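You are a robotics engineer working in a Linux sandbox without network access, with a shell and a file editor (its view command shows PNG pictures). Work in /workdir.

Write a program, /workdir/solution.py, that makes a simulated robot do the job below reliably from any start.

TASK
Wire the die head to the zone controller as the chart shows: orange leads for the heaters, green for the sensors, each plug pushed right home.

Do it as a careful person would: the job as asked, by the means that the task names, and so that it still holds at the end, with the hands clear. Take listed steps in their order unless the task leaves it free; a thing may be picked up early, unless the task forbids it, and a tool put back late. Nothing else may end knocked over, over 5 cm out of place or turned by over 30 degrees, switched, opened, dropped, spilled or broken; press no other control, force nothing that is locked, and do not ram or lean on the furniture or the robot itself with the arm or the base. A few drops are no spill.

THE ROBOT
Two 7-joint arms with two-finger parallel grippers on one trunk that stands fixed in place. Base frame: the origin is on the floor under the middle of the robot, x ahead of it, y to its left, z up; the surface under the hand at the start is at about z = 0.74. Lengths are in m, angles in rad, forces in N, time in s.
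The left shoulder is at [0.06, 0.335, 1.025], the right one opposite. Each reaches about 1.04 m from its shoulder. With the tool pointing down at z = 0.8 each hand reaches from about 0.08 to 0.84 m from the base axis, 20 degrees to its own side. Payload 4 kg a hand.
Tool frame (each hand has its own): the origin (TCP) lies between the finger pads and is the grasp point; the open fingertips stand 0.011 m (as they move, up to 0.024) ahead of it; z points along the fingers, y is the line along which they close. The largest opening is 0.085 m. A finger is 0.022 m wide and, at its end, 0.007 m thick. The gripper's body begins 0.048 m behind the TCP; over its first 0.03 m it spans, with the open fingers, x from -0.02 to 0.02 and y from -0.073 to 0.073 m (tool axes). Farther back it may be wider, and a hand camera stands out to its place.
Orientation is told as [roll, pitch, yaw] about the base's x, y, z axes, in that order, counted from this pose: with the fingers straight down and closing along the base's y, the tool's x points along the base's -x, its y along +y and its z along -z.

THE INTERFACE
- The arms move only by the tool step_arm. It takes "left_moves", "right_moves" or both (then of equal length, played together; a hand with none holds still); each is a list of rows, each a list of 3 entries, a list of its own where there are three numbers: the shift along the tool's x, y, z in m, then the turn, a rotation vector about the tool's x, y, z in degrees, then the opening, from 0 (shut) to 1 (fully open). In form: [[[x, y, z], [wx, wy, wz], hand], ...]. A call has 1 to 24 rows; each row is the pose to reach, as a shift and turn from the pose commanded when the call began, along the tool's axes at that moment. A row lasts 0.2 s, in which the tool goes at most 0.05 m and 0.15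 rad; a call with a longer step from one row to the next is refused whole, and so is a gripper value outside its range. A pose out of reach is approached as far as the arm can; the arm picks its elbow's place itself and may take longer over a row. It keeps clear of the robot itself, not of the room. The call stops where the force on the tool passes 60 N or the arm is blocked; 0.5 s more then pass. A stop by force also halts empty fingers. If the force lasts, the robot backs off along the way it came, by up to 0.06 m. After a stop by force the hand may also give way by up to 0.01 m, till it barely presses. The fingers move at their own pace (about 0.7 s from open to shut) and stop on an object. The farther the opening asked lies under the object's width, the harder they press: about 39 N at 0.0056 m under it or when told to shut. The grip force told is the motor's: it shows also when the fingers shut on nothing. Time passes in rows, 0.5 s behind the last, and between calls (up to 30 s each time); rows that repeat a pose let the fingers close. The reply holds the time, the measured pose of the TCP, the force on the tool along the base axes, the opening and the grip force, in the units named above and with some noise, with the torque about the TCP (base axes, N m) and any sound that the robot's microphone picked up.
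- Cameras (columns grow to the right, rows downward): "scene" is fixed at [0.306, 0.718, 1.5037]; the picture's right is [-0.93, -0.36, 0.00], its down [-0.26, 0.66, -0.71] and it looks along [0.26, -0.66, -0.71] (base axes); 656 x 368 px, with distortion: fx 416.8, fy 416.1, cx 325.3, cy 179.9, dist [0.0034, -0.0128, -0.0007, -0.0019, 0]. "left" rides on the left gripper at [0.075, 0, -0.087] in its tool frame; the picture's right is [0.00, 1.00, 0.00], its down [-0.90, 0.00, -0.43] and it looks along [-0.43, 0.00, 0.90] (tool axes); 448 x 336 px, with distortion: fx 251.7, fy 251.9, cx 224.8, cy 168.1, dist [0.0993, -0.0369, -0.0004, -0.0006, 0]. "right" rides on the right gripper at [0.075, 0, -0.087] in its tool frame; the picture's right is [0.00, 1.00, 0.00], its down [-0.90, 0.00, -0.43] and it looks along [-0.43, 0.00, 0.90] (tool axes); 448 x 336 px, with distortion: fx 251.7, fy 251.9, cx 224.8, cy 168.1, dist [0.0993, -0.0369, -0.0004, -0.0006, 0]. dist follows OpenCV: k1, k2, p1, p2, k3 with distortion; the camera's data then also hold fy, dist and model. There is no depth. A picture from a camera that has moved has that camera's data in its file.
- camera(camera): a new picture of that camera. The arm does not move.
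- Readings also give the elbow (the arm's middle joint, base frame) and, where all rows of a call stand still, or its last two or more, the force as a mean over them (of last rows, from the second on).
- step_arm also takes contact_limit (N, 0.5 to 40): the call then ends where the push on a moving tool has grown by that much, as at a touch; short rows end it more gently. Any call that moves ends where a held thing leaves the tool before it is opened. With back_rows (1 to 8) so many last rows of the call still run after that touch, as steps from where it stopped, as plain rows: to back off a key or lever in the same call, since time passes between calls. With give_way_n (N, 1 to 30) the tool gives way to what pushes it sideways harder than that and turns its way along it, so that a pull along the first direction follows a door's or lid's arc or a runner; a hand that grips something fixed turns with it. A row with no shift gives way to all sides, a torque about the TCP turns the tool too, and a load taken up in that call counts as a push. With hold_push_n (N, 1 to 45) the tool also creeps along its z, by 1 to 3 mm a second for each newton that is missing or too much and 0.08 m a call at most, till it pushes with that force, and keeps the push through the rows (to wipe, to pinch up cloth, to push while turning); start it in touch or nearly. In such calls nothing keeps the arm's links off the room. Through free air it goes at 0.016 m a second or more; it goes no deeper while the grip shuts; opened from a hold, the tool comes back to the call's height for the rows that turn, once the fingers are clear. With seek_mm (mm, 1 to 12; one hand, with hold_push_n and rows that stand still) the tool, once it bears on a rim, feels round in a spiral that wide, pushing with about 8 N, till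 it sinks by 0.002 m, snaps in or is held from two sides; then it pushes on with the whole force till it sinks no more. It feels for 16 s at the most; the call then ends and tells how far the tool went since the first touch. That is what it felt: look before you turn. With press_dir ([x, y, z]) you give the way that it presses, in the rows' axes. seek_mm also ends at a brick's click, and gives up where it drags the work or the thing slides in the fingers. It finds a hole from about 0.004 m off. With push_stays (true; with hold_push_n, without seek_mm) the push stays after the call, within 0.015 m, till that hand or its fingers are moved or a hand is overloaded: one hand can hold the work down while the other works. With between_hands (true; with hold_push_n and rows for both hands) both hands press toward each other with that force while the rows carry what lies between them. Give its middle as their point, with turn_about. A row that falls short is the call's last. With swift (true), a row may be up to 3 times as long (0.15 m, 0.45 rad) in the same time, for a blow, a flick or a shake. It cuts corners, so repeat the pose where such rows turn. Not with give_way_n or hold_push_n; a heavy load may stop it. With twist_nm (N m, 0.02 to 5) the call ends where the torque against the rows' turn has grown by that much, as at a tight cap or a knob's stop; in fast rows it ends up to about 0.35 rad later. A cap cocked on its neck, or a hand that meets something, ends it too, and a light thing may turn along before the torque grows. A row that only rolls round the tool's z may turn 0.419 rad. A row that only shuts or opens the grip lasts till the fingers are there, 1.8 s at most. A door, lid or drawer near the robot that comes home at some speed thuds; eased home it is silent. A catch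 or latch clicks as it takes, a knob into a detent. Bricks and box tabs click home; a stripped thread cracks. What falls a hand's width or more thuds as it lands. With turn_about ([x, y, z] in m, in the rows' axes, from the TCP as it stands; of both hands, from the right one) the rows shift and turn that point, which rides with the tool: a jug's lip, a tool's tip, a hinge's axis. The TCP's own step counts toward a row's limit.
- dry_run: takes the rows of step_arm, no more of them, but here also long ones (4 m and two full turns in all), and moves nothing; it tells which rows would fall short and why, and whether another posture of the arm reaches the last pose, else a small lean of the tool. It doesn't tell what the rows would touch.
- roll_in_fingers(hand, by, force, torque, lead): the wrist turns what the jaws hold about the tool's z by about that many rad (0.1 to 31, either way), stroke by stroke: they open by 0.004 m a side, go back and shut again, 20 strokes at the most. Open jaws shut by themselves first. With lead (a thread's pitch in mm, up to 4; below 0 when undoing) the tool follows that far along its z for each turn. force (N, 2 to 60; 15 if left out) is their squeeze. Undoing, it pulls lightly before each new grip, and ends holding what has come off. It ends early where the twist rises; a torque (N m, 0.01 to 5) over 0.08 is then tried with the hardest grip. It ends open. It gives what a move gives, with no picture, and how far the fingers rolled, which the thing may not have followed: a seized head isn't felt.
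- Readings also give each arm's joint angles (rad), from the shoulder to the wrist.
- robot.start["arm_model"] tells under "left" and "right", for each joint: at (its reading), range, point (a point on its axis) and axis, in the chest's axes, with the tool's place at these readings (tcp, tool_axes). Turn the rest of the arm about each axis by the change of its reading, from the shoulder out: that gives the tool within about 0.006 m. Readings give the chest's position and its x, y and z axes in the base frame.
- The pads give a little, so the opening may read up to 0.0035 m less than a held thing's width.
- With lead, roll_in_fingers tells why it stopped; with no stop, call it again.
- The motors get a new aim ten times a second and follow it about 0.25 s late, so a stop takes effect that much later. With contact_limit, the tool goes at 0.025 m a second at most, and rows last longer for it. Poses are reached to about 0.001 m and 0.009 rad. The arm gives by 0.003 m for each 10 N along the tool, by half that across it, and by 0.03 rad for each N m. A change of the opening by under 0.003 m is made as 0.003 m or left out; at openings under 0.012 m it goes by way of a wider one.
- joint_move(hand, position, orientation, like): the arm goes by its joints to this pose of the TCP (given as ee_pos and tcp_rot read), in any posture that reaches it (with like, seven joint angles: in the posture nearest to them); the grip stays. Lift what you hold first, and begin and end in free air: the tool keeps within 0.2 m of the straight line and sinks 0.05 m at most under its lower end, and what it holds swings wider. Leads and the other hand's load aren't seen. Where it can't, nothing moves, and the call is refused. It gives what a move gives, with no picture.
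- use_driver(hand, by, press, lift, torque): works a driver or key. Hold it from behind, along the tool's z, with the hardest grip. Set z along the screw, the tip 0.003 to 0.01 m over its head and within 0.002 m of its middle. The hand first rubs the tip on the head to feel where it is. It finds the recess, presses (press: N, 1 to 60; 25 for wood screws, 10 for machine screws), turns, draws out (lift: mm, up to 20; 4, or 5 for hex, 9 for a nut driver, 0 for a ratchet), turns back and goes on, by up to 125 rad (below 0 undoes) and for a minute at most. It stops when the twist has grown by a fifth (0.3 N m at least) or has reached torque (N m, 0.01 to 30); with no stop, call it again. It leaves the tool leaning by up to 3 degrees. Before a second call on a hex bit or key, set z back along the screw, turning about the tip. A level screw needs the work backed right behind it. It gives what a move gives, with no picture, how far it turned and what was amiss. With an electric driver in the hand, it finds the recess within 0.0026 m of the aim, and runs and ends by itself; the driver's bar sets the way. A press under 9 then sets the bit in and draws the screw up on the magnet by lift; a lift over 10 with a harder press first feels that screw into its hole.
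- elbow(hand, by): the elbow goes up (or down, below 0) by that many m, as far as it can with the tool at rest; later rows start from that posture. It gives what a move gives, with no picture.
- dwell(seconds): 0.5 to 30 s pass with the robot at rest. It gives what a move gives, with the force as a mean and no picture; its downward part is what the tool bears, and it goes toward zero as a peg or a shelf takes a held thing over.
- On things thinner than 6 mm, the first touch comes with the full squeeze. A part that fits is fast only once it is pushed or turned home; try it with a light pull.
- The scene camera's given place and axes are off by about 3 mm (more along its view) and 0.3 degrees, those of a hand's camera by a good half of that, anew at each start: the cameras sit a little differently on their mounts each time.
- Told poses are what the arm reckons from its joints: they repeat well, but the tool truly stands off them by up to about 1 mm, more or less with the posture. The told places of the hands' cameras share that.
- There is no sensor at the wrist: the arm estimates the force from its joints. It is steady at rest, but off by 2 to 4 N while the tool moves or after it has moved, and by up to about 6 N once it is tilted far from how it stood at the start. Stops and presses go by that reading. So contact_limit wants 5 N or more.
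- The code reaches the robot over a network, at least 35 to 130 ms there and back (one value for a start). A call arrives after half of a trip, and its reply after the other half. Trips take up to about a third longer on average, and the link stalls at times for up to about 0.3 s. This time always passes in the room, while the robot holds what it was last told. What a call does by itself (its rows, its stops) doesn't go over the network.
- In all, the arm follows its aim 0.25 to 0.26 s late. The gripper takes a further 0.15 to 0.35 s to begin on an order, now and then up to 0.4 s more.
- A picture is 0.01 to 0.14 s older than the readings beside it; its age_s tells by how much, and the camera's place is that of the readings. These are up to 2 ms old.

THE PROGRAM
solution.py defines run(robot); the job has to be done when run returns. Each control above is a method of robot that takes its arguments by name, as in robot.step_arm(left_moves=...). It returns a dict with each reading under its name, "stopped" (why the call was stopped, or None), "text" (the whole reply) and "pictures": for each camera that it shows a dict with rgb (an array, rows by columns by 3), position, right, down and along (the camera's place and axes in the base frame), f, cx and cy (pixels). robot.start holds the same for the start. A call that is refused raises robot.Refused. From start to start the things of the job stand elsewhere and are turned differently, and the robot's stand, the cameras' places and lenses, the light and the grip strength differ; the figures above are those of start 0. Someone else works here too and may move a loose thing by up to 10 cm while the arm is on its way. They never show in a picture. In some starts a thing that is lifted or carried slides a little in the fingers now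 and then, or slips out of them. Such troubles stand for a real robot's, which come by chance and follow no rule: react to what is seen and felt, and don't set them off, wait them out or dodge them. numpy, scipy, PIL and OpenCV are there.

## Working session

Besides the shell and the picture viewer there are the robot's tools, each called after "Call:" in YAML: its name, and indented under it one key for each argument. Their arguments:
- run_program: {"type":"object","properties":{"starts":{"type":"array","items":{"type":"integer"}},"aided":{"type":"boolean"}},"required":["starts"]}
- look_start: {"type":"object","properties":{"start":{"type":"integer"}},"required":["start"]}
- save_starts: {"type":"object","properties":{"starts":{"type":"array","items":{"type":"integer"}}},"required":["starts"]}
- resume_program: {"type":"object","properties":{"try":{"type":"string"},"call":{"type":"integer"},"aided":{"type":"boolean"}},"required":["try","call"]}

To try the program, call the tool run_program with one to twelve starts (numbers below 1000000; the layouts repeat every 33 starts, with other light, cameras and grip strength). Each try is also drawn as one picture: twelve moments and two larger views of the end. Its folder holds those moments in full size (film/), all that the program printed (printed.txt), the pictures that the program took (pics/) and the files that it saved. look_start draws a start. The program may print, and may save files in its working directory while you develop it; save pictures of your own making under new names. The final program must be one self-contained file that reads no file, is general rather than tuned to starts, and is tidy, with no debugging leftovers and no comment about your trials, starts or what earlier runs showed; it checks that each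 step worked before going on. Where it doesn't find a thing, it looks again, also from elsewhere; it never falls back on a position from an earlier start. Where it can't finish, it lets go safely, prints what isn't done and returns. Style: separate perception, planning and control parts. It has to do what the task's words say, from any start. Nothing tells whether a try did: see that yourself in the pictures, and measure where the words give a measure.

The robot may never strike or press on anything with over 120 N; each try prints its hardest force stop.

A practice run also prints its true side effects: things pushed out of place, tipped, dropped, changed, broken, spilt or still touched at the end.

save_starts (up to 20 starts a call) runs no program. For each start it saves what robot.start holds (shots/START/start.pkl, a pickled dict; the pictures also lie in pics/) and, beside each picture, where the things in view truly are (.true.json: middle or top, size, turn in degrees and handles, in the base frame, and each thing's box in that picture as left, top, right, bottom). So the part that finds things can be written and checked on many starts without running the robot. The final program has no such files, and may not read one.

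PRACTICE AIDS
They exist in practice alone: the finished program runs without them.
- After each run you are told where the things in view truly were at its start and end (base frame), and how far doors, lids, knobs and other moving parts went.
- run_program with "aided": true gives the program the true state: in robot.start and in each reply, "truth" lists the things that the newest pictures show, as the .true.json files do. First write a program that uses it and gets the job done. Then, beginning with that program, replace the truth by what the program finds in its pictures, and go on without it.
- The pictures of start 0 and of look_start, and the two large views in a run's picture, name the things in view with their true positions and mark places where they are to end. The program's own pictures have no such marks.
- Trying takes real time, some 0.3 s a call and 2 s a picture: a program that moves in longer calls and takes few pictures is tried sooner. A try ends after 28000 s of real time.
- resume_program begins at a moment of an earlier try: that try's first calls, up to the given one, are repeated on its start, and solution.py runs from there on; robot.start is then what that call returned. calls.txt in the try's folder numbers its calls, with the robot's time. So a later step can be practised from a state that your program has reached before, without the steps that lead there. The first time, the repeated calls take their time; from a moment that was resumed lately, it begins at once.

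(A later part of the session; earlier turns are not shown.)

View /workdir/v/a.png

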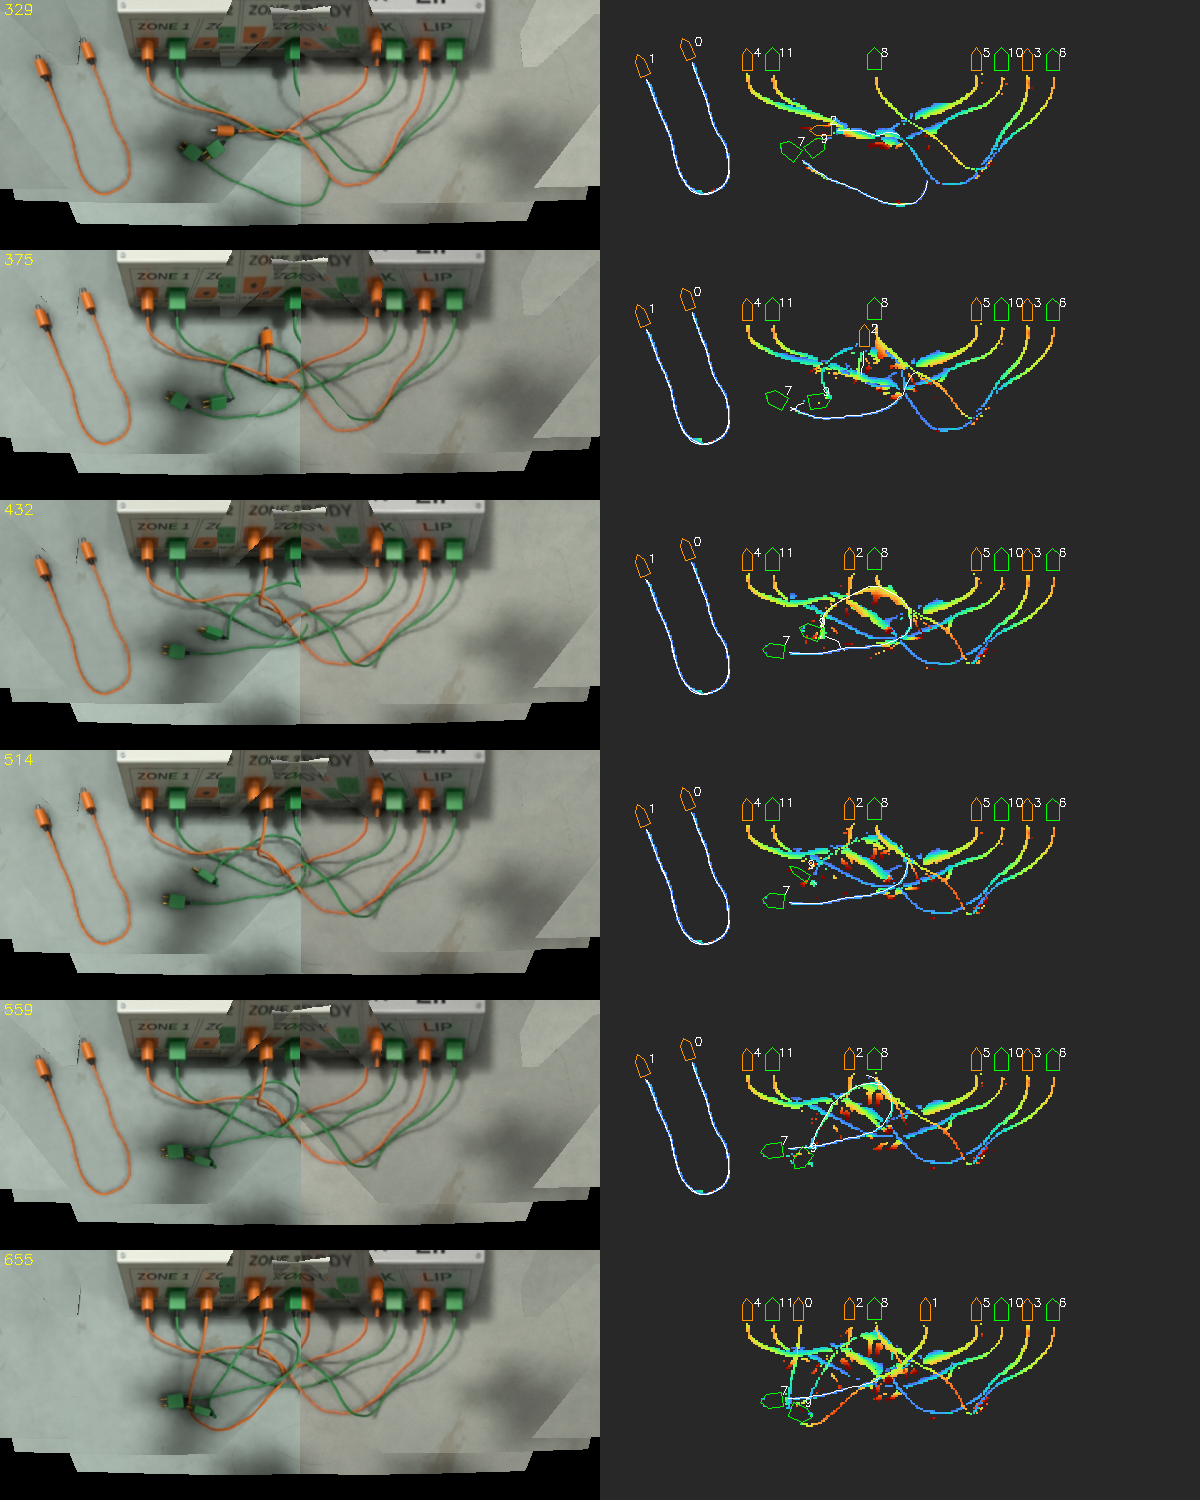

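```bash
cd /workdir; python3 /tmp/z.py 011_start7 333:all 333:-0.167,0.155:0.05 339:all 343:all 326:-0.167,0.155:0.05 324:-0.167,0.155:0.05 435:-0.138,0.157 543:-0.224,0.172 658:-0.192,0.184; cat dev/src/30_plugs.py dev/src/40_cords.py dev/src/10_view.py
```

```text
# ----------------------------------------------------------------------------------------------------------------------
# Perception: plugs
# ----------------------------------------------------------------------------------------------------------------------

@dataclass(eq=False)
class Sighting:
    """A plug as seen in a view. `misfit` is near 0 where the picture shows just its outline."""
    kind: Kind
    pose: Pose
    misfit: float
    view: View

    def is_at(self, kind, place):
        return kind is self.kind and np.linalg.norm(place - self.pose.position) < 0.016


class PlugPatch:
    """The part of a view round one plug, for comparing with the plug's outline at trial poses."""

    def __init__(self, view, kind, place):
        self.view, self.kind = view, kind
        self.pixel_size = view.pose.to_local(place)[2] / view.focal[0]
        self.stride, pixels = self.pick_pixels(np.round(view.project(place)).astype(int), int(0.034 / self.pixel_size))
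        pixels = pixels[np.all((pixels >= 0) & (pixels < view.grey.shape[::-1]), axis=1)]
        self.pixels = pixels[view.clear[pixels[:, 1], pixels[:, 0]] > 0.5]
        at = self.pixels[:, 1], self.pixels[:, 0]
        self.colour = colour_share(view.warmth[at], kind)
        self.uncovered = np.maximum(1.0 - 0.8 * view.tinged[kind.other][at], self.colour)
        self.brightness = np.percentile(np.r_[view.grey[at], 0], 70) + 1.0

    def pick_pixels(self, middle, reach):
        stride = max(1, reach // 22)
        ticks = np.arange(-reach, reach + 1, stride)
        return stride, middle + np.stack(np.meshgrid(ticks, ticks), -1).reshape(-1, 2)

    def depth_in(self, corners):
        """How many pixels each pixel lies inside the outline of this convex body, and the outline's area."""
        outline = cv2.convexHull(self.view.project(corners).astype(np.float32))[:, 0]
        edges = np.roll(outline, -1, axis=0) - outline
        inward = edges[:, ::-1] * (-1, 1) / (np.linalg.norm(edges, axis=1, keepdims=True) + 1e-9)
        return (self.pixels @ inward.T - np.sum(outline * inward, axis=1)).min(axis=1), cv2.contourArea(outline)

    def weights(self, depth):
        """How much each pixel counts: not far outside the outline, and little where another colour lies over it."""
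        return self.uncovered * np.clip(2.0 + depth * self.pixel_size / 0.003, 0.0, 1.0)

    def misses(self, pose):
        """Each pixel's difference from a plug's body at this pose."""
        depth, area = self.depth_in(pose.to_base(plug_body(self.kind)))
        on_body = np.clip(0.7 + depth / (1.0 + self.stride), 0.0, 1.0)
        return self.weights(depth) * (self.colour - on_body) * self.stride / np.sqrt(area + 1.0)

    def share_in_view(self, pose):
        depth, area = self.depth_in(pose.to_base(plug_body(self.kind)))
        return np.clip(0.7 + depth / (1.0 + self.stride), 0.0, 1.0).sum() * self.stride ** 2 / (area + 1.0)

    def outline_misfit(self, pose):
        return float(np.sum(self.misses(pose) ** 2))

    def tail_misfit(self, pose):
        """From 0 to 1, how little the view shows of a black boot behind the plug and of a cord that leaves it."""
        view, kind = self.view, self.kind
        boot = pose.to_base(np.outer(kind.half_length + np.array([0.003, 0.005, 0.007]), [-1, 0, 0])) + 0.002 * UP
        cord = pose.to_base([-kind.tail_length, 0, 0]) - np.array(
            [np.outer(np.linspace(0.004, 0.022, 7), turned(bend) @ pose.axes[:, 0])
             for bend in np.linspace(-0.4, 0.4, 9)])
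        pale = np.clip(2.5 * view.sample(view.grey, boot) / self.brightness - 1.0, 0.0, 1.0)
        bare = 1.0 - colour_share(view.sample(view.warmth, cord), kind)
        return (np.where(view.sees(boot), pale, 0.5).mean() + np.where(view.sees(cord), bare, 0.5).mean(1).min()) / 2

    def misfit(self, pose):
        return self.outline_misfit(pose) + max(0.0, 0.9 - self.share_in_view(pose)) + 0.4 * self.tail_misfit(pose)

    def sighting(self, pose):
        return Sighting(self.kind, pose, self.misfit(pose), self.view)


class HeldPatch(PlugPatch):
    """A strip along a plug between the fingers. The place of the black boot in its outline shows how it is pitched."""

    def pick_pixels(self, middle, reach):
        half_width = int(0.0065 / self.pixel_size)
        ticks = np.arange(-half_width, half_width + 1), np.arange(-reach, reach + 1)
        return 1, middle + np.stack(np.meshgrid(*ticks), -1).reshape(-1, 2)

    def misses(self, pose):
        depths = [self.depth_in(pose.to_base(part))[0] for part in (plug_body(self.kind), *plug_tail(self.kind))]
        body, boot, cord = [np.clip(edge + depth / 2.5, 0.0, 1.0) for depth, edge in zip(depths, (0.8, 0.1, 0.8))]
        backdrop = self.colour * (self.pixels[:, 1] < self.pixels[:, 1].mean())
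        coloured = np.maximum(np.maximum(body, backdrop) * (1.0 - boot), cord)
        return self.weights(np.max(depths, axis=0)) * (self.colour - coloured) * self.pixel_size / 0.018


def nudged(pose, change):
    """The pose after a shift along its x, y and z, a turn about the vertical, a pitch and a roll."""
    return Pose(pose.position + turned(pose.yaw) @ change[:3],
                turned(change[3] + pose.yaw, change[4]) @ turned(-pose.yaw) @ pose.axes @ turned(roll=change[5]))


def fit_plug(patches, guess, stiffness=0.01, x=0.0, y=0.0, z=0.0, yaw=0.0, pitch=0.0, roll=0.0):
    """The pose that fits the patches best. It differs from the guess in the given ways, by about the given amounts."""
    spreads = np.diag([x, y, z, yaw, pitch, roll])
    spreads = spreads[spreads.any(axis=1)]

    def misses(changes):
        pose = nudged(guess, changes @ spreads)
        return np.concatenate([patch.misses(pose) for patch in patches] + [stiffness * changes])

    def slopes(changes):
        return np.transpose([(misses(changes + step) - misses(changes - step)) / 0.1
                             for step in 0.05 * np.eye(len(spreads))])

    fit = least_squares(misses, np.zeros(len(spreads)), slopes, xtol=1e-2, ftol=1e-2, max_nfev=12)
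    return nudged(guess, fit.x @ spreads)


def lying_pose(kind, place, yaw, table_z, on_edge=False):
    height = kind.half_width if on_edge else kind.half_height
    return Pose(np.r_[place[:2], table_z + height], turned(yaw, roll=np.pi / 2 * on_edge))


def is_on_edge(pose):
    return abs(pose.axes[2, 1]) > abs(pose.axes[2, 2])


def fit_on_level(patches, guess):
    return fit_plug(patches, guess, x=0.004, y=0.004, yaw=0.25)


def fit_lying_plug(view, kind, place, table_z):
    """The best fitting plug that lies on the table near this place, whichever way it points."""
    patch = PlugPatch(view, kind, place)
    guesses = [lying_pose(kind, place, yaw, table_z, on_edge)
               for on_edge in ([False] if kind.is_round else [False, True]) for yaw in np.radians(range(0, 360, 15))]
    guesses.sort(key=lambda guess: patch.outline_misfit(guess) + 0.4 * patch.tail_misfit(guess)
                 + 0.15 * is_on_edge(guess))
    return min((patch.sighting(fit_on_level([patch], guess)) for guess in guesses[:4]),
               key=lambda sighting: sighting.misfit + 0.15 * is_on_edge(sighting.pose))


def colour_blobs(view, kind, height):
    """Places at this height where the view shows a patch of a lead's colour that is thicker than a cord."""
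    mask = (colour_share(view.warmth, kind) * view.clear > 0.5).astype(np.uint8)
    thickness = cv2.GaussianBlur(cv2.distanceTransform(mask, cv2.DIST_L2, 5), (0, 0), 1.5)
    rows, columns = np.nonzero((thickness > 1.5) & (thickness == ndimage.maximum_filter(thickness, 5)))
    if not len(rows):
        return []
    rays = view.rays(np.c_[columns, rows].astype(float))
    depths = (height - view.pose.position[2]) / np.minimum(rays[:, 2], -1e-3)
    radii = thickness[rows, columns] * depths / view.focal[0]
    places = []
    for index in np.argsort(-radii):
        place = view.pose.position + depths[index] * rays[index]
        if (0.0045 < radii[index] < 0.02 and depths[index] < 0.8
                and all(np.linalg.norm(place - other) > 0.014 for other in places)):
            places.append(place)
    return places


def cross_check(sighting, views):
    """The sighting as all views tell it: they show if cords have raised the plug off the table."""
    kind, flat = sighting.kind, sighting.pose
    views = [view for view in views
             if view.sees(flat.position) and np.linalg.norm(view.pose.position - flat.position) < 0.5]
    if len(views) < 2:
        return sighting

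    def patches(pose):
        return [PlugPatch(view, kind, pose.position) for view in views]

    def misfit(pose):
        return np.mean([patch.outline_misfit(pose) + 0.3 * max(0.0, 0.9 - patch.share_in_view(pose))
                        for patch in patches(pose)])

    flat = fit_on_level(patches(flat), flat)
    if misfit(flat) > 0.15:
        ray = sighting.view.pose.position - sighting.pose.position
        raised = min((sighting.pose.shifted(rise * ray / ray[2]) for rise in np.arange(0.0, 0.06, 0.004)), key=misfit)
        raised = fit_plug(patches(raised), raised, 0.03, 0.004, 0.004, 0.004, 0.25, 0.25, 0.3 * (not kind.is_round))
        sighting.extra = (misfit(flat), misfit(raised), raised, len(views))  #DBG
        is_off_table = raised.position[2] > flat.position[2] + 0.009
        if is_off_table and misfit(raised) < 0.8 * misfit(flat) - 0.01:
            flat = raised
    best = min((patch.sighting(flat) for patch in patches(flat)), key=lambda seen: seen.misfit)
    best.misfit = (best.misfit + misfit(flat)) / 2
    best.extra = getattr(sighting, "extra", None); best.first = sighting  #DBG
    return best


def distinct(rated):
    """The best rated of each group of (rating, sighting) that show the same plug."""
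    found = []
    for _, sighting in sorted(rated, key=lambda entry: entry[0]):
        if not any(other.is_at(sighting.kind, sighting.pose.position) for other in found):
            found.append(sighting)
    return found


def find_loose_plugs(views, table_z, expected, is_wanted):
    """The plugs that lie on the table, or on cords, in these views.

    The expected plugs get the benefit of the doubt where a cord hides them in part.
    """
    rated = []
    for plug, view in itertools.product(expected, views):
        if view.sees(plug.pose.position):
            guess = lying_pose(plug.kind, plug.pose.position, plug.pose.yaw, table_z, is_on_edge(plug.pose))
            patch = PlugPatch(view, plug.kind, guess.position)
            sighting = patch.sighting(fit_on_level([patch], guess))
            rated.append((sighting.misfit - 0.08, sighting))
    blobs = [(view, kind, place) for view in views for kind in KINDS
             for place in colour_blobs(view, kind, table_z + kind.half_height) if is_wanted(kind, place)]
    for view, kind, place in sorted(blobs, key=lambda blob: np.linalg.norm(blob[2] - blob[0].pose.position)):
        if not any(seen.misfit < 0.12 and seen.is_at(kind, place) for _, seen in rated):
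            sighting = fit_lying_plug(view, kind, place, table_z)
            rated.append((sighting.misfit + 0.15 * is_on_edge(sighting.pose), sighting))
    likely = distinct((rating + 0.16 * seen.view.pose.distance(seen.pose), seen) for rating, seen in rated
                      if rating < 0.5)
    checked = [cross_check(sighting, views) for sighting in likely]
    return distinct((sighting.misfit, sighting) for sighting in checked if sighting.misfit < 0.45)


def fit_held_plug(view, kind, held):
    """A plug's pose in the tool's frame, near the expected one; None where the view does not show it well."""
    expected = view.tool.times(held)
    patch = HeldPatch(view, kind, expected.position)
    poses = [fit_plug([patch], nudged(expected, (0, 0, 0, 0, pitch, 0)), 0.02, x=0.005, y=0.001, pitch=0.2)
             for pitch in (0.0, -0.35, 0.35)]
    pose = min(poses, key=lambda pose: patch.outline_misfit(pose) + 0.06 * pose.angle(expected)
               + 3 * pose.distance(expected))
    debug("held", (expected.to_local(pose.position) * 1000).round(1), "pitch", np.degrees(pose.pitch - expected.pitch).round(1), round(patch.outline_misfit(pose), 2), versus(kind, pose))  #DBG
    if patch.outline_misfit(pose) > 0.12:
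        return None
    if pose.angle(expected) < 0.11:
        pose = fit_plug([patch], expected, 0.02, x=0.005, y=0.001)
    return Pose(view.tool.to_local(pose.position) * (1, 0, 1), view.tool.axes.T @ pose.axes)


# ----------------------------------------------------------------------------------------------------------------------
# Perception: cords
# ----------------------------------------------------------------------------------------------------------------------

def find_cords(views, origin):
    """For each kind, the points above the table that have its colour in all views. `origin` lies on the table."""
    ticks = np.arange(-0.36, 0.1, 0.003), np.arange(-0.6, 0.6, 0.003), np.arange(0.002, 0.085, 0.003)
    cells = np.indices([len(tick) for tick in ticks]).reshape(3, -1).T
    points = origin.to_base(np.stack([tick[index] for tick, index in zip(ticks, cells.T)], axis=1))
    for view in views:
        empty = view.sample((view.clear > 0.5) * (1.0 - np.maximum(*view.tinged.values())), points) > 0.85
        cells, points = cells[~empty], points[~empty]
    pixels = [view.project(points) for view in views]
    seen = np.array([sample_at(view.clear, at) > 0.99 for view, at in zip(views, pixels)])
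    cords = {}
    for kind in KINDS:
        colour = seen * np.array([sample_at(cv2.GaussianBlur(colour_share(view.warmth, kind), (0, 0), 1.0), at)
                                  for view, at in zip(views, pixels)])
        enough = (colour > 0.2).sum(axis=0) >= np.clip(seen.sum(axis=0), 2, 3)
        strength = np.zeros([len(tick) for tick in ticks], np.float32)
        strength[tuple(cells.T)] = enough * colour.sum(axis=0) / np.maximum(seen.sum(axis=0), 1)
        strongest = ndimage.maximum_filter(strength, (3, 3, 7))
        cords[kind] = points[enough & (strength[tuple(cells.T)] > 0.85 * strongest[tuple(cells.T)])]
    return cords


def trace_cord(points, kind, pose, step=0.008):
    """The line of points that a cord follows from the boot of the plug at this pose, as far as it is seen."""
    line, direction, gaps = [pose.to_base([-kind.tail_length, 0.0, 0.0])], -pose.axes[:, 0], 0
    while gaps < 4 and len(line) * step < CORD_LENGTH:
        ahead = line[-1] + step * direction
        distances = np.linalg.norm((points - ahead) * (1.0, 1.0, 0.6), axis=1)
        near = distances < 0.006 + 0.002 * gaps
        gaps = 0 if near.any() else gaps + 1
        if near.any():
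            offset = np.average(points[near] - ahead, axis=0, weights=np.exp(-(distances[near] / 0.005) ** 2))
            offset -= (offset @ direction) * direction
            ahead, direction = ahead + offset, direction + 0.5 * offset / step
            direction /= np.linalg.norm(direction)
        line.append(ahead)
    return np.array(line[:len(line) - gaps])


def pairing_doubt(first, second):
    """Near 0 where two plugs lie side by side and their cords run into each other; up to 3 where nothing fits."""
    along, across, _ = np.abs(first.pose.to_local(second.pose.position))
    apart = along / 0.05 + across / 0.3 + first.pose.angle(second.pose) / 0.5
    loose_ends = [np.linalg.norm(other.cord - plug.cord[-1], axis=1).min()
                  for plug, other in ((first, second), (second, first))]
    return min(apart, 1.5) + min(sum(loose_ends) / 0.15, 1.5)


# ----------------------------------------------------------------------------------------------------------------------
# Perception: pictures
# ----------------------------------------------------------------------------------------------------------------------

class View:
    """A hand camera's picture. `warmth` is about 1 on orange, -1 on green and 0 on grey."""

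    def __init__(self, picture, hand, tool, opening, mount_error):
        self.hand, self.tool = hand, tool
        self.rgb = np.asarray(picture["rgb"], np.float32)
        u, _, v = np.linalg.svd(np.array([picture["right"], picture["down"], picture["along"]], float).T)
        self.told = Pose(np.array(picture["position"], float), u @ v)
        self.focal = np.array([picture["f"], picture.get("fy", picture["f"])])
        self.centre = np.array([picture["cx"], picture["cy"]])
        self.distortion = np.array(picture.get("dist", np.zeros(5)), float)
        self.correct(mount_error)
        self.grey = self.rgb.mean(axis=2)
        smooth = cv2.GaussianBlur(self.rgb, (0, 0), 0.6) + 6.0
        ratio = np.log(smooth[..., 0] / smooth[..., 1])
        self.warmth = (ratio - np.median(ratio[self.grey > np.median(self.grey)])) / 0.6
        self.tinged = {kind: cv2.dilate(colour_share(self.warmth, kind), np.ones((3, 3))) for kind in KINDS}
        self.clear = np.ones(self.grey.shape, np.float32)
        for block, side in itertools.product(gripper_blocks(opening)[:3], (-1, 1)):
            self.cover(tool.to_base([(x, side * y, z) for z, *span in block for x in span[:2] for y in span[2:]]))

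    def cover(self, corners):
        """Marks what lies behind this convex body as hidden."""
        outline = cv2.convexHull(np.round(self.project(corners) * 8).astype(np.int32))
        cv2.fillConvexPoly(self.clear, outline, 0.0, shift=3)

    def correct(self, mount_error):
        self.pose = self.told.times(Pose(mount_error[:3], Rotation.from_rotvec(mount_error[3:]).as_matrix()))

    def project(self, points):
        local = self.pose.to_local(points)
        depth = np.maximum(local[..., 2], 1e-4)
        x, y = np.clip(local[..., 0] / depth, -1.4, 1.4), np.clip(local[..., 1] / depth, -1.2, 1.2)
        k1, k2, p1, p2, k3 = self.distortion
        r2 = x * x + y * y
        gain = 1 + r2 * (k1 + r2 * (k2 + r2 * k3))
        bent = np.stack([x * gain + 2 * p1 * x * y + p2 * (r2 + 2 * x * x),
                         y * gain + p1 * (r2 + 2 * y * y) + 2 * p2 * x * y], axis=-1)
        return bent * self.focal + self.centre

    def rays(self, pixels):
        normal = (np.reshape(pixels, (-1, 1, 2)) - self.centre) / self.focal
        plain = cv2.undistortPoints(normal, np.eye(3), self.distortion).reshape(-1, 2)
        return np.c_[plain, np.ones(len(plain))] @ self.pose.axes.T

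    def sees(self, points):
        return self.sample(self.clear, points) > 0.99

    def sample(self, channel, points):
        return sample_at(channel, self.project(points))


def sample_at(channel, pixels):
    return ndimage.map_coordinates(channel, pixels.reshape(-1, 2).T[::-1], order=1).reshape(pixels.shape[:-1])


def plane_grid(origin, across, down, columns, rows):
    """Points origin + column * across + row * down, as an image of places."""
    return origin + np.asarray(columns)[None, :, None] * across + np.asarray(rows)[:, None, None] * down


def colour_share(warmth, kind):
    """How surely a pixel has the colour of this kind of lead, from 0 to 1."""
    return np.clip((kind.warmth_sign * warmth - 0.15) / 0.4, 0.0, 1.0)


def peak_offset(before, at, after):
    bend = before - 2 * at + after
    return 0.5 * (before - after) / bend if bend < 0 else 0.0
```

View /workdir/v/a.png

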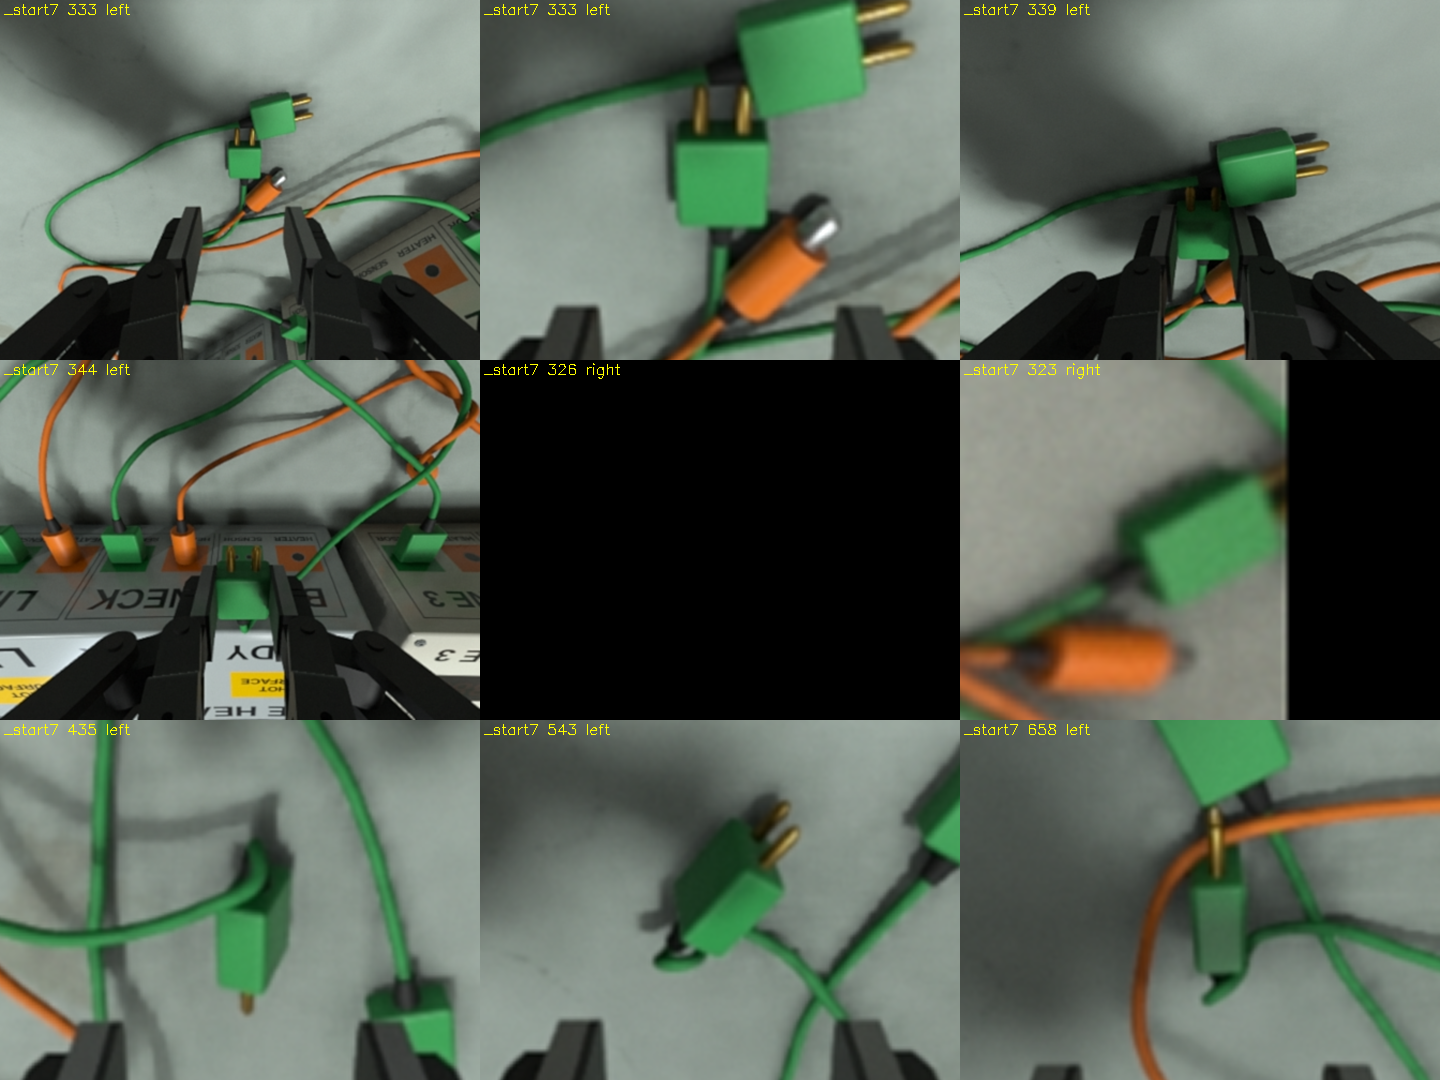

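```bash
cd /workdir; cat > /tmp/d.sh <<'EOF'
#!/bin/bash
# condensed log
grep -v "  push \|  eased\|posture\|pair\|chart\|calib\|changed by as much\|refused" /workdir/runs/$1/dbg.txt | sed -e 's/; the commanded pose is now the measured one//' -e 's/stopped in row [0-9]* ([a-z]* hand): //' -e 's/it sank and bears again, or is held from two sides/sank/' -e 's/np.float[0-9]*//g' -e 's/truth-est//' -e 's/ \+/ /g' -e 's/^\[[0-9]* \(#[0-9]*\)\]/\1/' -e 's/\(\.[0-9][0-9]\)[0-9][0-9]\([] ]\)/\1\2/g' | grep -v "down\|sank\|snap$" | cut -c1-170
EOF
cat > /tmp/e.sh <<'EOF'
#!/bin/bash
# only the unusual
/tmp/d.sh $1 | grep -v " held\|shut 0.0[12][0-9]*$\| aim 0.[01]\|pushed.* 1$\|touch \[ [0-8]\." 
EOF
chmod +x /tmp/e.sh; /tmp/e.sh 011_start13; echo; /tmp/e.sh 011_start6
```

```text
#30 == plug 4 heater [-0.059 0.034] 15 -> 6 left lean 12 entry [0. 0.] risk 0.00 cost 0.50
#65 moved 11 [-0.05 -0.02] [-0.05 -0.03] 8 0.08 
#65 == plug 5 heater [-0.085 0.11 ] 13 -> 2 left lean 12 entry [0. 0.] risk 0.00 cost -1.54
#99 == plug 1 heater [-0.067 -0.182] 3 -> 4 left lean 12 entry [0. 0.] risk 0.00 cost 0.51
#116 touch [12.2 -0.1 -0.7] [ 0. 1. -0.]
#116 CORRECT [1. 0. 0.] 0.7
#123 SEEK 5 [ 4.6 -2.1 1.1] 0
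#138 == plug 0 heater [-0.062 -0.266] -50 -> 10 right lean 12 entry [0. 0.] risk 0.00 cost -1.46
#172 == plug 9 sensor [-0.092 -0.103] -22 -> 11 right lean 12 entry [0. 0.] risk 0.00 cost 0.49
#208 == plug 11 sensor [-0.046 -0.04 ] -12 -> 5 left lean 12 entry [ 0. 45.] risk 0.32 cost -1.18
#215 FAILED
#224 moved 11 [-0.04 -0.04] [-0.03 -0.06] -10 0.06 
#224 == plug 11 sensor [-0.038 -0.061] -10 -> 5 right lean 33 entry [ 0. -45.] risk 0.32 cost -0.47
#231 FAILED
#240 == plug 11 sensor [-0.043 -0.055] -25 -> 5 left lean 22 entry [ 0. -45.] risk 0.32 cost -0.08
#243 aim 0.36 1.3 2 [-1.2 -1.5 -1.3] yaw -0 tilt 90
#247 FAILED
#256 == plug 11 sensor [-0.042 -0.051] -29 -> 5 left lean 22 entry [ 0. -45.] risk 0.32 cost 0.92
#259 aim 0.3 1.7 4 [-0.6 -1.3 -1.3] yaw -1 tilt 90
#263 FAILED
#272 == plug 11 sensor [-0.042 -0.05 ] -29 -> 5 right lean 33 entry [-30. 45.] risk 0.37 cost 1.12
#275 aim 0.42 2.1 5 [-1.3 -1.6 -1.3] yaw -1 tilt 90
#280 shut 0.0
#282 FAILED
#291 moved 11 [-0.04 -0.05] [-0.036 -0.08] -18 0.06 
#291 == plug 11 sensor [-0.036 -0.089] -18 -> [-0.18 -0.111] right lean 3 entry [-30. -25.] CORD risk 0.30 cost 1.13
#299 shut 0.0024
#314 moved 11 [-0.14 -0.09] [-0.14 -0.12] -32 0.06 
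#314 == plug 11 sensor [-0.141 -0.123] -32 -> 5 left lean 12 entry [ 0. 45.] risk 0.35 cost -0.13
#352 == plug 8 sensor [-0.086 0.167] 18 -> 9 right lean 22 entry [ 0. 45.] risk 0.32 cost 1.35
#355 aim 0.31 1.6 0 [-0.7 -1.4 -1.3] yaw 0 tilt 90
#372 touch [10.7 -1.3 -0.7] [-3. -1. -1.]
#372 CORRECT [ 1. -0. 0.] -0.8
#378 SEEK 5 [ 4.9 -2. -0.2] 0
#394 moved 6 [-0.11 0.24] [-0.11 0.23] 72 0.04 
#394 == plug 6 sensor [-0.118 0.238] 72 -> 1 left lean 12 entry [0. 0.] risk 0.00 cost -1.41
#409 touch [11.4 -2.1 -0.3] [-1. -2. -2.]
#415 touch [13.3 0.1 -0.4] [-2. -1. -1.]
#416 SEEK 5 [ 4.9 -2.1 0.3] 0
#434 == plug 7 sensor [ 0.031 -0.347] 8 -> [-0.102 -0.368] right lean 3 entry [0. 0.] CORD risk 0.00 cost 1.88
#441 shut 0.0036
#455 == plug 7 sensor [-0.038 -0.355] 10 -> 7 right lean 12 entry [0. 0.] risk 0.00 cost 0.48
#470 touch [12.6 -0.9 -0.6] [-1. -1. -0.]
#470 CORRECT [ 1. -0. 0.] 1.1
#475 touch [11.2 -1.1 -0.7] [-1. 0. -0.]
#476 SEEK 5 [ 5.9 -1.3 -0.5] 0
#480 WIGGLE 21.0 [ 1.7 -0.4 -0.4] [-19. -1. 2.]
#496 == plug 10 sensor [ 0.043 -0.43 ] -34 -> 3 right lean 22 entry [0. 0.] risk 0.00 cost -1.25
#512 touch [12.1 -0.4 -0.8] [-0. -0. -1.]
#512 CORRECT [1. 0. 0.] 0.6
#517 touch [10.9 -1. -0.5] [-1. 1. 0.]
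#518 SEEK 5 [ 5.2 -1.8 0.2] 0
#537 == plug 2 heater [0.066 0.346] 18 -> [-0.184 0.243] left lean 3 entry [0. 0.] CORD risk 0.00 cost 2.37
#543 shut 0.0008
#557 moved 3 [0.03 0.428 ] [0.001 0.40] 25 0.03 
#557 == plug 2 heater [-0.033 0.3 ] 25 -> 0 left lean 33 entry [-30. 0.] risk 0.15 cost 2.60
#577 touch [12.9 -0.8 -0.6] [-1. 0. 0.]
#577 CORRECT [1. 0. 0.] 1.4
#583 touch [11.2 -0.3 -0.7] [-1. -0. -2.]
#584 SEEK 5 [ 3.4 -3.1 -0.7] 0
#588 WIGGLE 21.0 [ 0.1 0.3 -2.6] [-20. -1. 2.]
#596 WIGGLE 26.0 [ 5.1 0.7 -3.9] [-24. 0. 0.]
#598 pushed [ 7.6 0.7 -4.1] [-26. -0. -0.] 0
#605 SEEK 10 [-0.4 -2.3 -1.8] 0
#609 WIGGLE 21.0 [ 1.8 0.1 -0.7] [-20. 0. 3.]
#612 WIGGLE 26.0 [ 1.8 0.1 -0.8] [-25. -0. 3.]
#615 WIGGLE 34.0 [ 1.9 0.1 -0.8] [-33. -0. 4.]
#616 pushed [ 1.9 0.1 -0.8] [-33. -0. 4.] 0
#621 thumb heater socket 1 of the controller [-1.2 -0.3 0.5] 0.0108
#639 == plug 3 heater [0. 0.407] 18 -> 8 left lean 12 entry [0. 0.] risk 0.00 cost -1.44
#655 touch [11.7 -1.5 0.8] [-1. -2. 1.]
#661 SEEK 5 [ 4.2 -2.9 0.9] 0
#680 inspect heater socket 1 of the controller -1.2 0.08 0.66 [-1.7 -1.9 -1.6] yaw -0 tilt 91
#684 thumb heater socket 2 of the controller [ 0. -0.7 -0.1] 0.0104
#689 WIGGLE 21.0 [ 2.2 -0.3 0.4] [-20. 0. 4.]
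#693 WIGGLE 26.0 [ 2.1 -0.5 0.7] [-24. 0. 1.]
#696 WIGGLE 34.0 [ 2.3 -0.3 0.7] [-33. 0. 3.]
#697 pushed [ 2.3 -0.3 0.7] [-32. 0. 2.] 0
#701 inspect heater socket 1 of the die head 2.4 0.04 0.77 [-4.3 -1.5 -1.6] yaw 0 tilt 90
#705 thumb heater socket 1 of the die head [-0.4 -0.3 0. ] 0.0104
#710 WIGGLE 21.0 [ 4.5 -0.5 0.5] [-20. 3. 4.]
#714 WIGGLE 26.0 [ 4.5 -0.3 1.2] [-25. 1. 3.]
#719 WIGGLE 34.0 [4.7 0.1 1.4] [-33. 1. 2.]
#720 pushed [4.7 0. 1.2] [-35. 3. 2.] 0
#728 thumb sensor socket 1 of the die head [0.3 0.6 0.6] 0.0112
#732 WIGGLE 21.0 [ 2.1 0.1 -1.1] [-20. -2. 3.]
#735 WIGGLE 26.0 [ 2. -1.9 -2.5] [-26. -4. 2.]
#740 WIGGLE 34.0 [ 2.2 -2. -2.4] [-34. -3. 2.]
#741 pushed [ 2.1 -2.1 -2.6] [-34. -2. 2.] 0

#30 == plug 7 sensor [-0.123 0.158] -16 -> 7 right lean 12 entry [-30. 0.] risk 0.62 cost 1.16
#50 touch [11.5 -1.4 -0.2] [-2. -1. -1.]
#55 touch [12.1 -1.5 -0.2] [-1. -2. 0.]
#56 SEEK 5 [ 6.2 -2.2 0.5] 0
#74 moved 0 [-0.06 0.02] [-0.068 -0.00] -24 0.05 
#74 moved 1 [-0.04 0.109 ] [-0.04 0.08] 22 0.05 
#74 moved 6 [-0.09 0.24] [-0.13 0.20] 57 0.04 
#74 == plug 6 sensor [-0.133 0.2 ] 57 -> 3 right lean 12 entry [0. 0.] risk 0.00 cost -1.43
#90 touch [12.7 -0.7 -0.7] [-2. -3. -1.]
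#90 CORRECT [ 1. -0. 0.] 1.2
#95 touch [12.4 0.9 0.2] [-1. -1. -2.]
#96 SEEK 5 [ 4.3 -2.3 -1.2] 0
#115 == plug 9 sensor [-0.127 -0.028] 9 -> 9 left lean 12 entry [ 0. 25.] risk 0.42 cost 1.12
#156 == plug 8 sensor [-0.137 0.057] 7 -> 1 right lean 12 entry [ 0. 25.] risk 1.69 cost 0.36
#175 touch [13.3 0.4 -0.3] [-0. -1. -1.]
#175 CORRECT [ 1. -0. 0.] 1.8
#180 touch [12.6 0.5 -0.3] [-0. -0. -1.]
#181 SEEK 5 [ 5. -2.3 -2.5] 0
#188 WIGGLE 21.0 [-2.1 0.4 -2.1] [-20. -3. 0.]
#191 WIGGLE 26.0 [-1.9 0.7 -1.8] [-24. -3. 1.]
#198 ~ step_arm the arm was blocked None
#203 touch [13.1 0.7 -0.4] [ 0. -1. -0.]
#204 SEEK 10 [ 5.7 -2.2 -2.7] 0
#210 WIGGLE 21.0 [-0.8 0.2 -1.2] [-20. -3. 1.]
#215 WIGGLE 26.0 [-0.5 0.3 -1.3] [-25. -1. 0.]
#222 ~ step_arm the arm was blocked None
#228 FAILED
#238 moved 0 [-0.06 -0.00] [-0.07 0.01] -27 0.08 
#238 moved 8 [-0.13 0.05] [-0.14 0.10] -10 0.06 EDGE 
#238 == plug 1 heater [-0.037 0.082] 16 -> 0 right lean 22 entry [-15. 0.] risk 0.07 cost 0.78
#257 touch [11.1 0.4 -0.1] [-1. 1. -1.]
#262 touch [10.1 1. -0. ] [-0. 1. -1.]
#263 SEEK 5 [ 2.5 -2.4 -1.9] 0
#270 WIGGLE 21.0 [ 0.1 -0.2 -0.8] [-19. -2. 0.]
#286 moved 8 [-0.14 0.10] [-0.11 0.13] -27 0.07 EDGE 
#286 == plug 0 heater [-0.082 0.014] -65 -> 8 left lean 12 entry [0. 0.] risk 0.00 cost -1.38
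#322 moved 8 [-0.11 0.13] [-0.08 0.11] -37 0.08 EDGE 
#322 == plug 8 sensor [-0.089 0.118] -37 -> [-0.082 0.07 ] right lean 12 entry [ 0. -25.] risk 0.23 cost -0.21
#340 ~ ['rightcan: row 5 (row 5: the arm would meet the other arm; short by 0.011 m and 0.0 rad)']
#350 moved 8 [-0.075 0.06 ] [-0.07 0.04] -31 0.10 EDGE UP 5 -0
#350 == plug 8 sensor [-0.076 0.045] -31 -> [-0.082 0.08 ] left lean 12 entry [0. 0.] risk 0.21 cost 0.25
#376 moved 8 [-0.075 0.09 ] [-0.07 0.09] -2 0.07 EDGE 
#376 == plug 8 sensor [-0.078 0.095] -2 -> [-0.222 0.16 ] right lean 12 entry [0. 0.] risk 0.00 cost 0.70
#392 ~ ['rightcan: row 5 (row 5: the arm would meet the other arm; short by 0.022 m and 0.0 rad)']
#394 ~ ['rightcan: row 2 (row 2: the arm would meet the other arm; short by 0.018 m and 0.035 rad)']
#397 ~ ['rightcan: row 1 (row 1: the arm would meet the other arm; short by 0.043 m and 0.07 rad)']
#400 ~ step_arm the arm was blocked (arm near the other arm) None
#400 ~ ['left an: row 1 (row 1: the arm would meet the other arm; short by 0.021 m and 0.035 rad)', 'rightcan: row 1 (row 1: the arm would meet the other arm; short by 0.
#402 moved 8 [-0.215 0.15 ] [-0.22 0.16] 0 0.17 
#414 EXTRA survey 12 []
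#414 == plug 8 sensor [-0.222 0.162] -1 -> 1 right lean 12 entry [-30. 25.] risk 0.30 cost -1.00
#433 touch [13.6 0. -0.1] [-2. 0. -1.]
#433 CORRECT [ 1. -0. 0.] 2.1
#438 touch [11.2 -0.1 -1.4] [-1. -0. -1.]
#439 ~ ['rightcan: row 8 (row 8: joint 3, 5 at its end (1 is at the shoulder); short by 0.0 m and 0.0 rad)']
#439 SEEK 5 [ 3.4 -2.4 -1.9] 0
#460 == plug 2 heater [-0.099 -0.229] 30 -> 10 right lean 12 entry [0. 0.] risk 0.00 cost 1.26
#475 touch [11.3 -1. -0.2] [-2. -1. -0.]
#481 touch [12. 0.2 -0.3] [-2. -0. -1.]
#482 SEEK 5 [ 4.4 -2.4 0.4] 0
#500 == plug 3 heater [-0.142 -0.154] 30 -> 4 left lean 12 entry [0. 0.] risk 0.00 cost -1.47
#537 == plug 4 heater [0.033 0.346] -12 -> [-0.101 0.352] left lean 3 entry [0. 0.] CORD risk 0.00 cost 2.32
#544 shut 0.0032
#559 == plug 4 heater [-0.036 0.357] 6 -> 2 right lean 22 entry [0. 0.] risk 0.00 cost 0.75
#560 dry right hand would fall short: row 1, 2, 3, 4, 5, 6, 7 (row 1: the arm would meet the other arm; short by 0.032 m and 0.0 rad; another pose of the arm r
#560 == plug 4 heater [-0.036 0.357] 6 -> 2 right lean 33 entry [0. 0.] risk 0.00 cost 0.78
#561 dry right hand would fall short: row 1, 2, 3, 4, 5, 6, 7 (row 1: the arm would meet the other arm; short by 0.032 m and 0.017 rad; another pose of the arm
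#561 == plug 4 heater [-0.036 0.357] 6 -> 2 left lean 12 entry [0. 0.] risk 0.00 cost 0.84
#576 touch [10.9 -1.6 -0.2] [-1. -2. -0.]
#576 CORRECT [ 1. -0. 0.] -0.6
#582 SEEK 5 [ 4.9 -2.2 1.6] 0
#600 == plug 5 heater [0.051 0.43 ] 15 -> 6 left lean 12 entry [0. 0.] risk 0.00 cost -1.52
#636 == plug 10 sensor [ 0.056 -0.35 ] 2 -> [-0.103 -0.353] right lean 3 entry [0. 0.] CORD risk 0.00 cost 2.44
#643 shut 0.0032
#658 == plug 10 sensor [-0.013 -0.347] 2 -> 11 right lean 12 entry [0. 0.] risk 0.00 cost 0.92
#673 CORRECT [ 1. -0. 0.] -2.8
#678 touch [15.9 0.1 -0. ] [-1. -0. -0.]
#679 SEEK 5 [ 7.6 -2.6 2.8] 0
#697 == plug 11 sensor [ 0.058 -0.435] 5 -> 5 right lean 12 entry [0. 0.] risk 0.00 cost -1.55
#712 touch [11.7 -1.7 -0.2] [ 0. -1. -0.]
#718 touch [12.8 -1.1 -0.8] [ 1. -1. -1.]
#719 SEEK 5 [ 6.9 -2.1 0.7] 0
#746 thumb heater socket 2 of the controller [ 0.5 -0.3 -0.2] 0.0108
#753 WIGGLE 21.0 [ 3.1 -0.5 -0.7] [-20. -2. 2.]
#755 WIGGLE 26.0 [ 3.2 -0.4 -0.4] [-24. -3. 2.]
#765 ~ step_arm the arm was blocked (hand on something outside) None
#772 thumb sensor socket 1 of the die head [-0.3 0.7 -0.1] 0.0108
#778 WIGGLE 21.0 [ 3.9 -2. -0.7] [-20. 2. 2.]
#782 WIGGLE 26.0 [ 4. -2.2 -0.2] [-25. 2. 3.]
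#791 ~ step_arm the arm was blocked (hand on something outside) None
```

```bash
cd /workdir; cat /tmp/tr.py; for s in 6 0 2 7; do echo sock $s; python3 /tmp/tr.py 011_start13 $s | cut -c1-150 | tail -12; done
```

```text
import sys; sys.path.insert(0,'/workdir/dev')
from lib import *
R=Run(sys.argv[1]); k=int(sys.argv[2]); S=R.panels[k//6].socket(k%6); last=None
for n in R.cams:
    T=[t for t in R.truth(n) if t['name'].endswith('plug') and np.linalg.norm(S.to_local(t['centre'])-(-0.015,0,0))<0.015]
    if T:
        t=T[0]; s=(tuple(t['centre']),t['yaw'],t.get('tilt'))
        if s!=last: print(n,np.round(S.to_local(t['centre'])*1000,1),{k:v for k,v in t.items() if k not in('centre','name','box','boxes')} if last is None else (t['yaw'],t.get('tilt')))
        last=s
sock 6
58 [-14.6  -1.5  -1.6] {'size': [0.018, 0.018, 0.05], 'yaw': -90.0, 'tilt': 90, 'foot_top_z': [0.78, 0.8]}
217 [-15.6  -2.5  -1.6] (-88.0, 89)
233 [-16.6  -0.5  -1.6] (-93.0, 90)
284 [-16.6  -2.5  -1.6] (-87.0, 89)
307 [-16.6  -1.5  -1.6] (-90.0, 90)
747 [-14.6  -1.5  -1.6] (-90.0, 90)
sock 0
632 [-14.   -1.9  -1.6] {'size': [0.018, 0.018, 0.05], 'yaw': -90.0, 'tilt': 91, 'foot_top_z': [0.779, 0.8]}
sock 2
92 [-14.1  -1.9  -1.6] {'size': [0.018, 0.018, 0.05], 'yaw': -90.0, 'tilt': 90, 'foot_top_z': [0.781, 0.799]}
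330 [-14.1  -1.9  -1.6] (-90.0, 91)
747 [-14.1  -1.9  -1.6] (-90.0, 90)
sock 7
```

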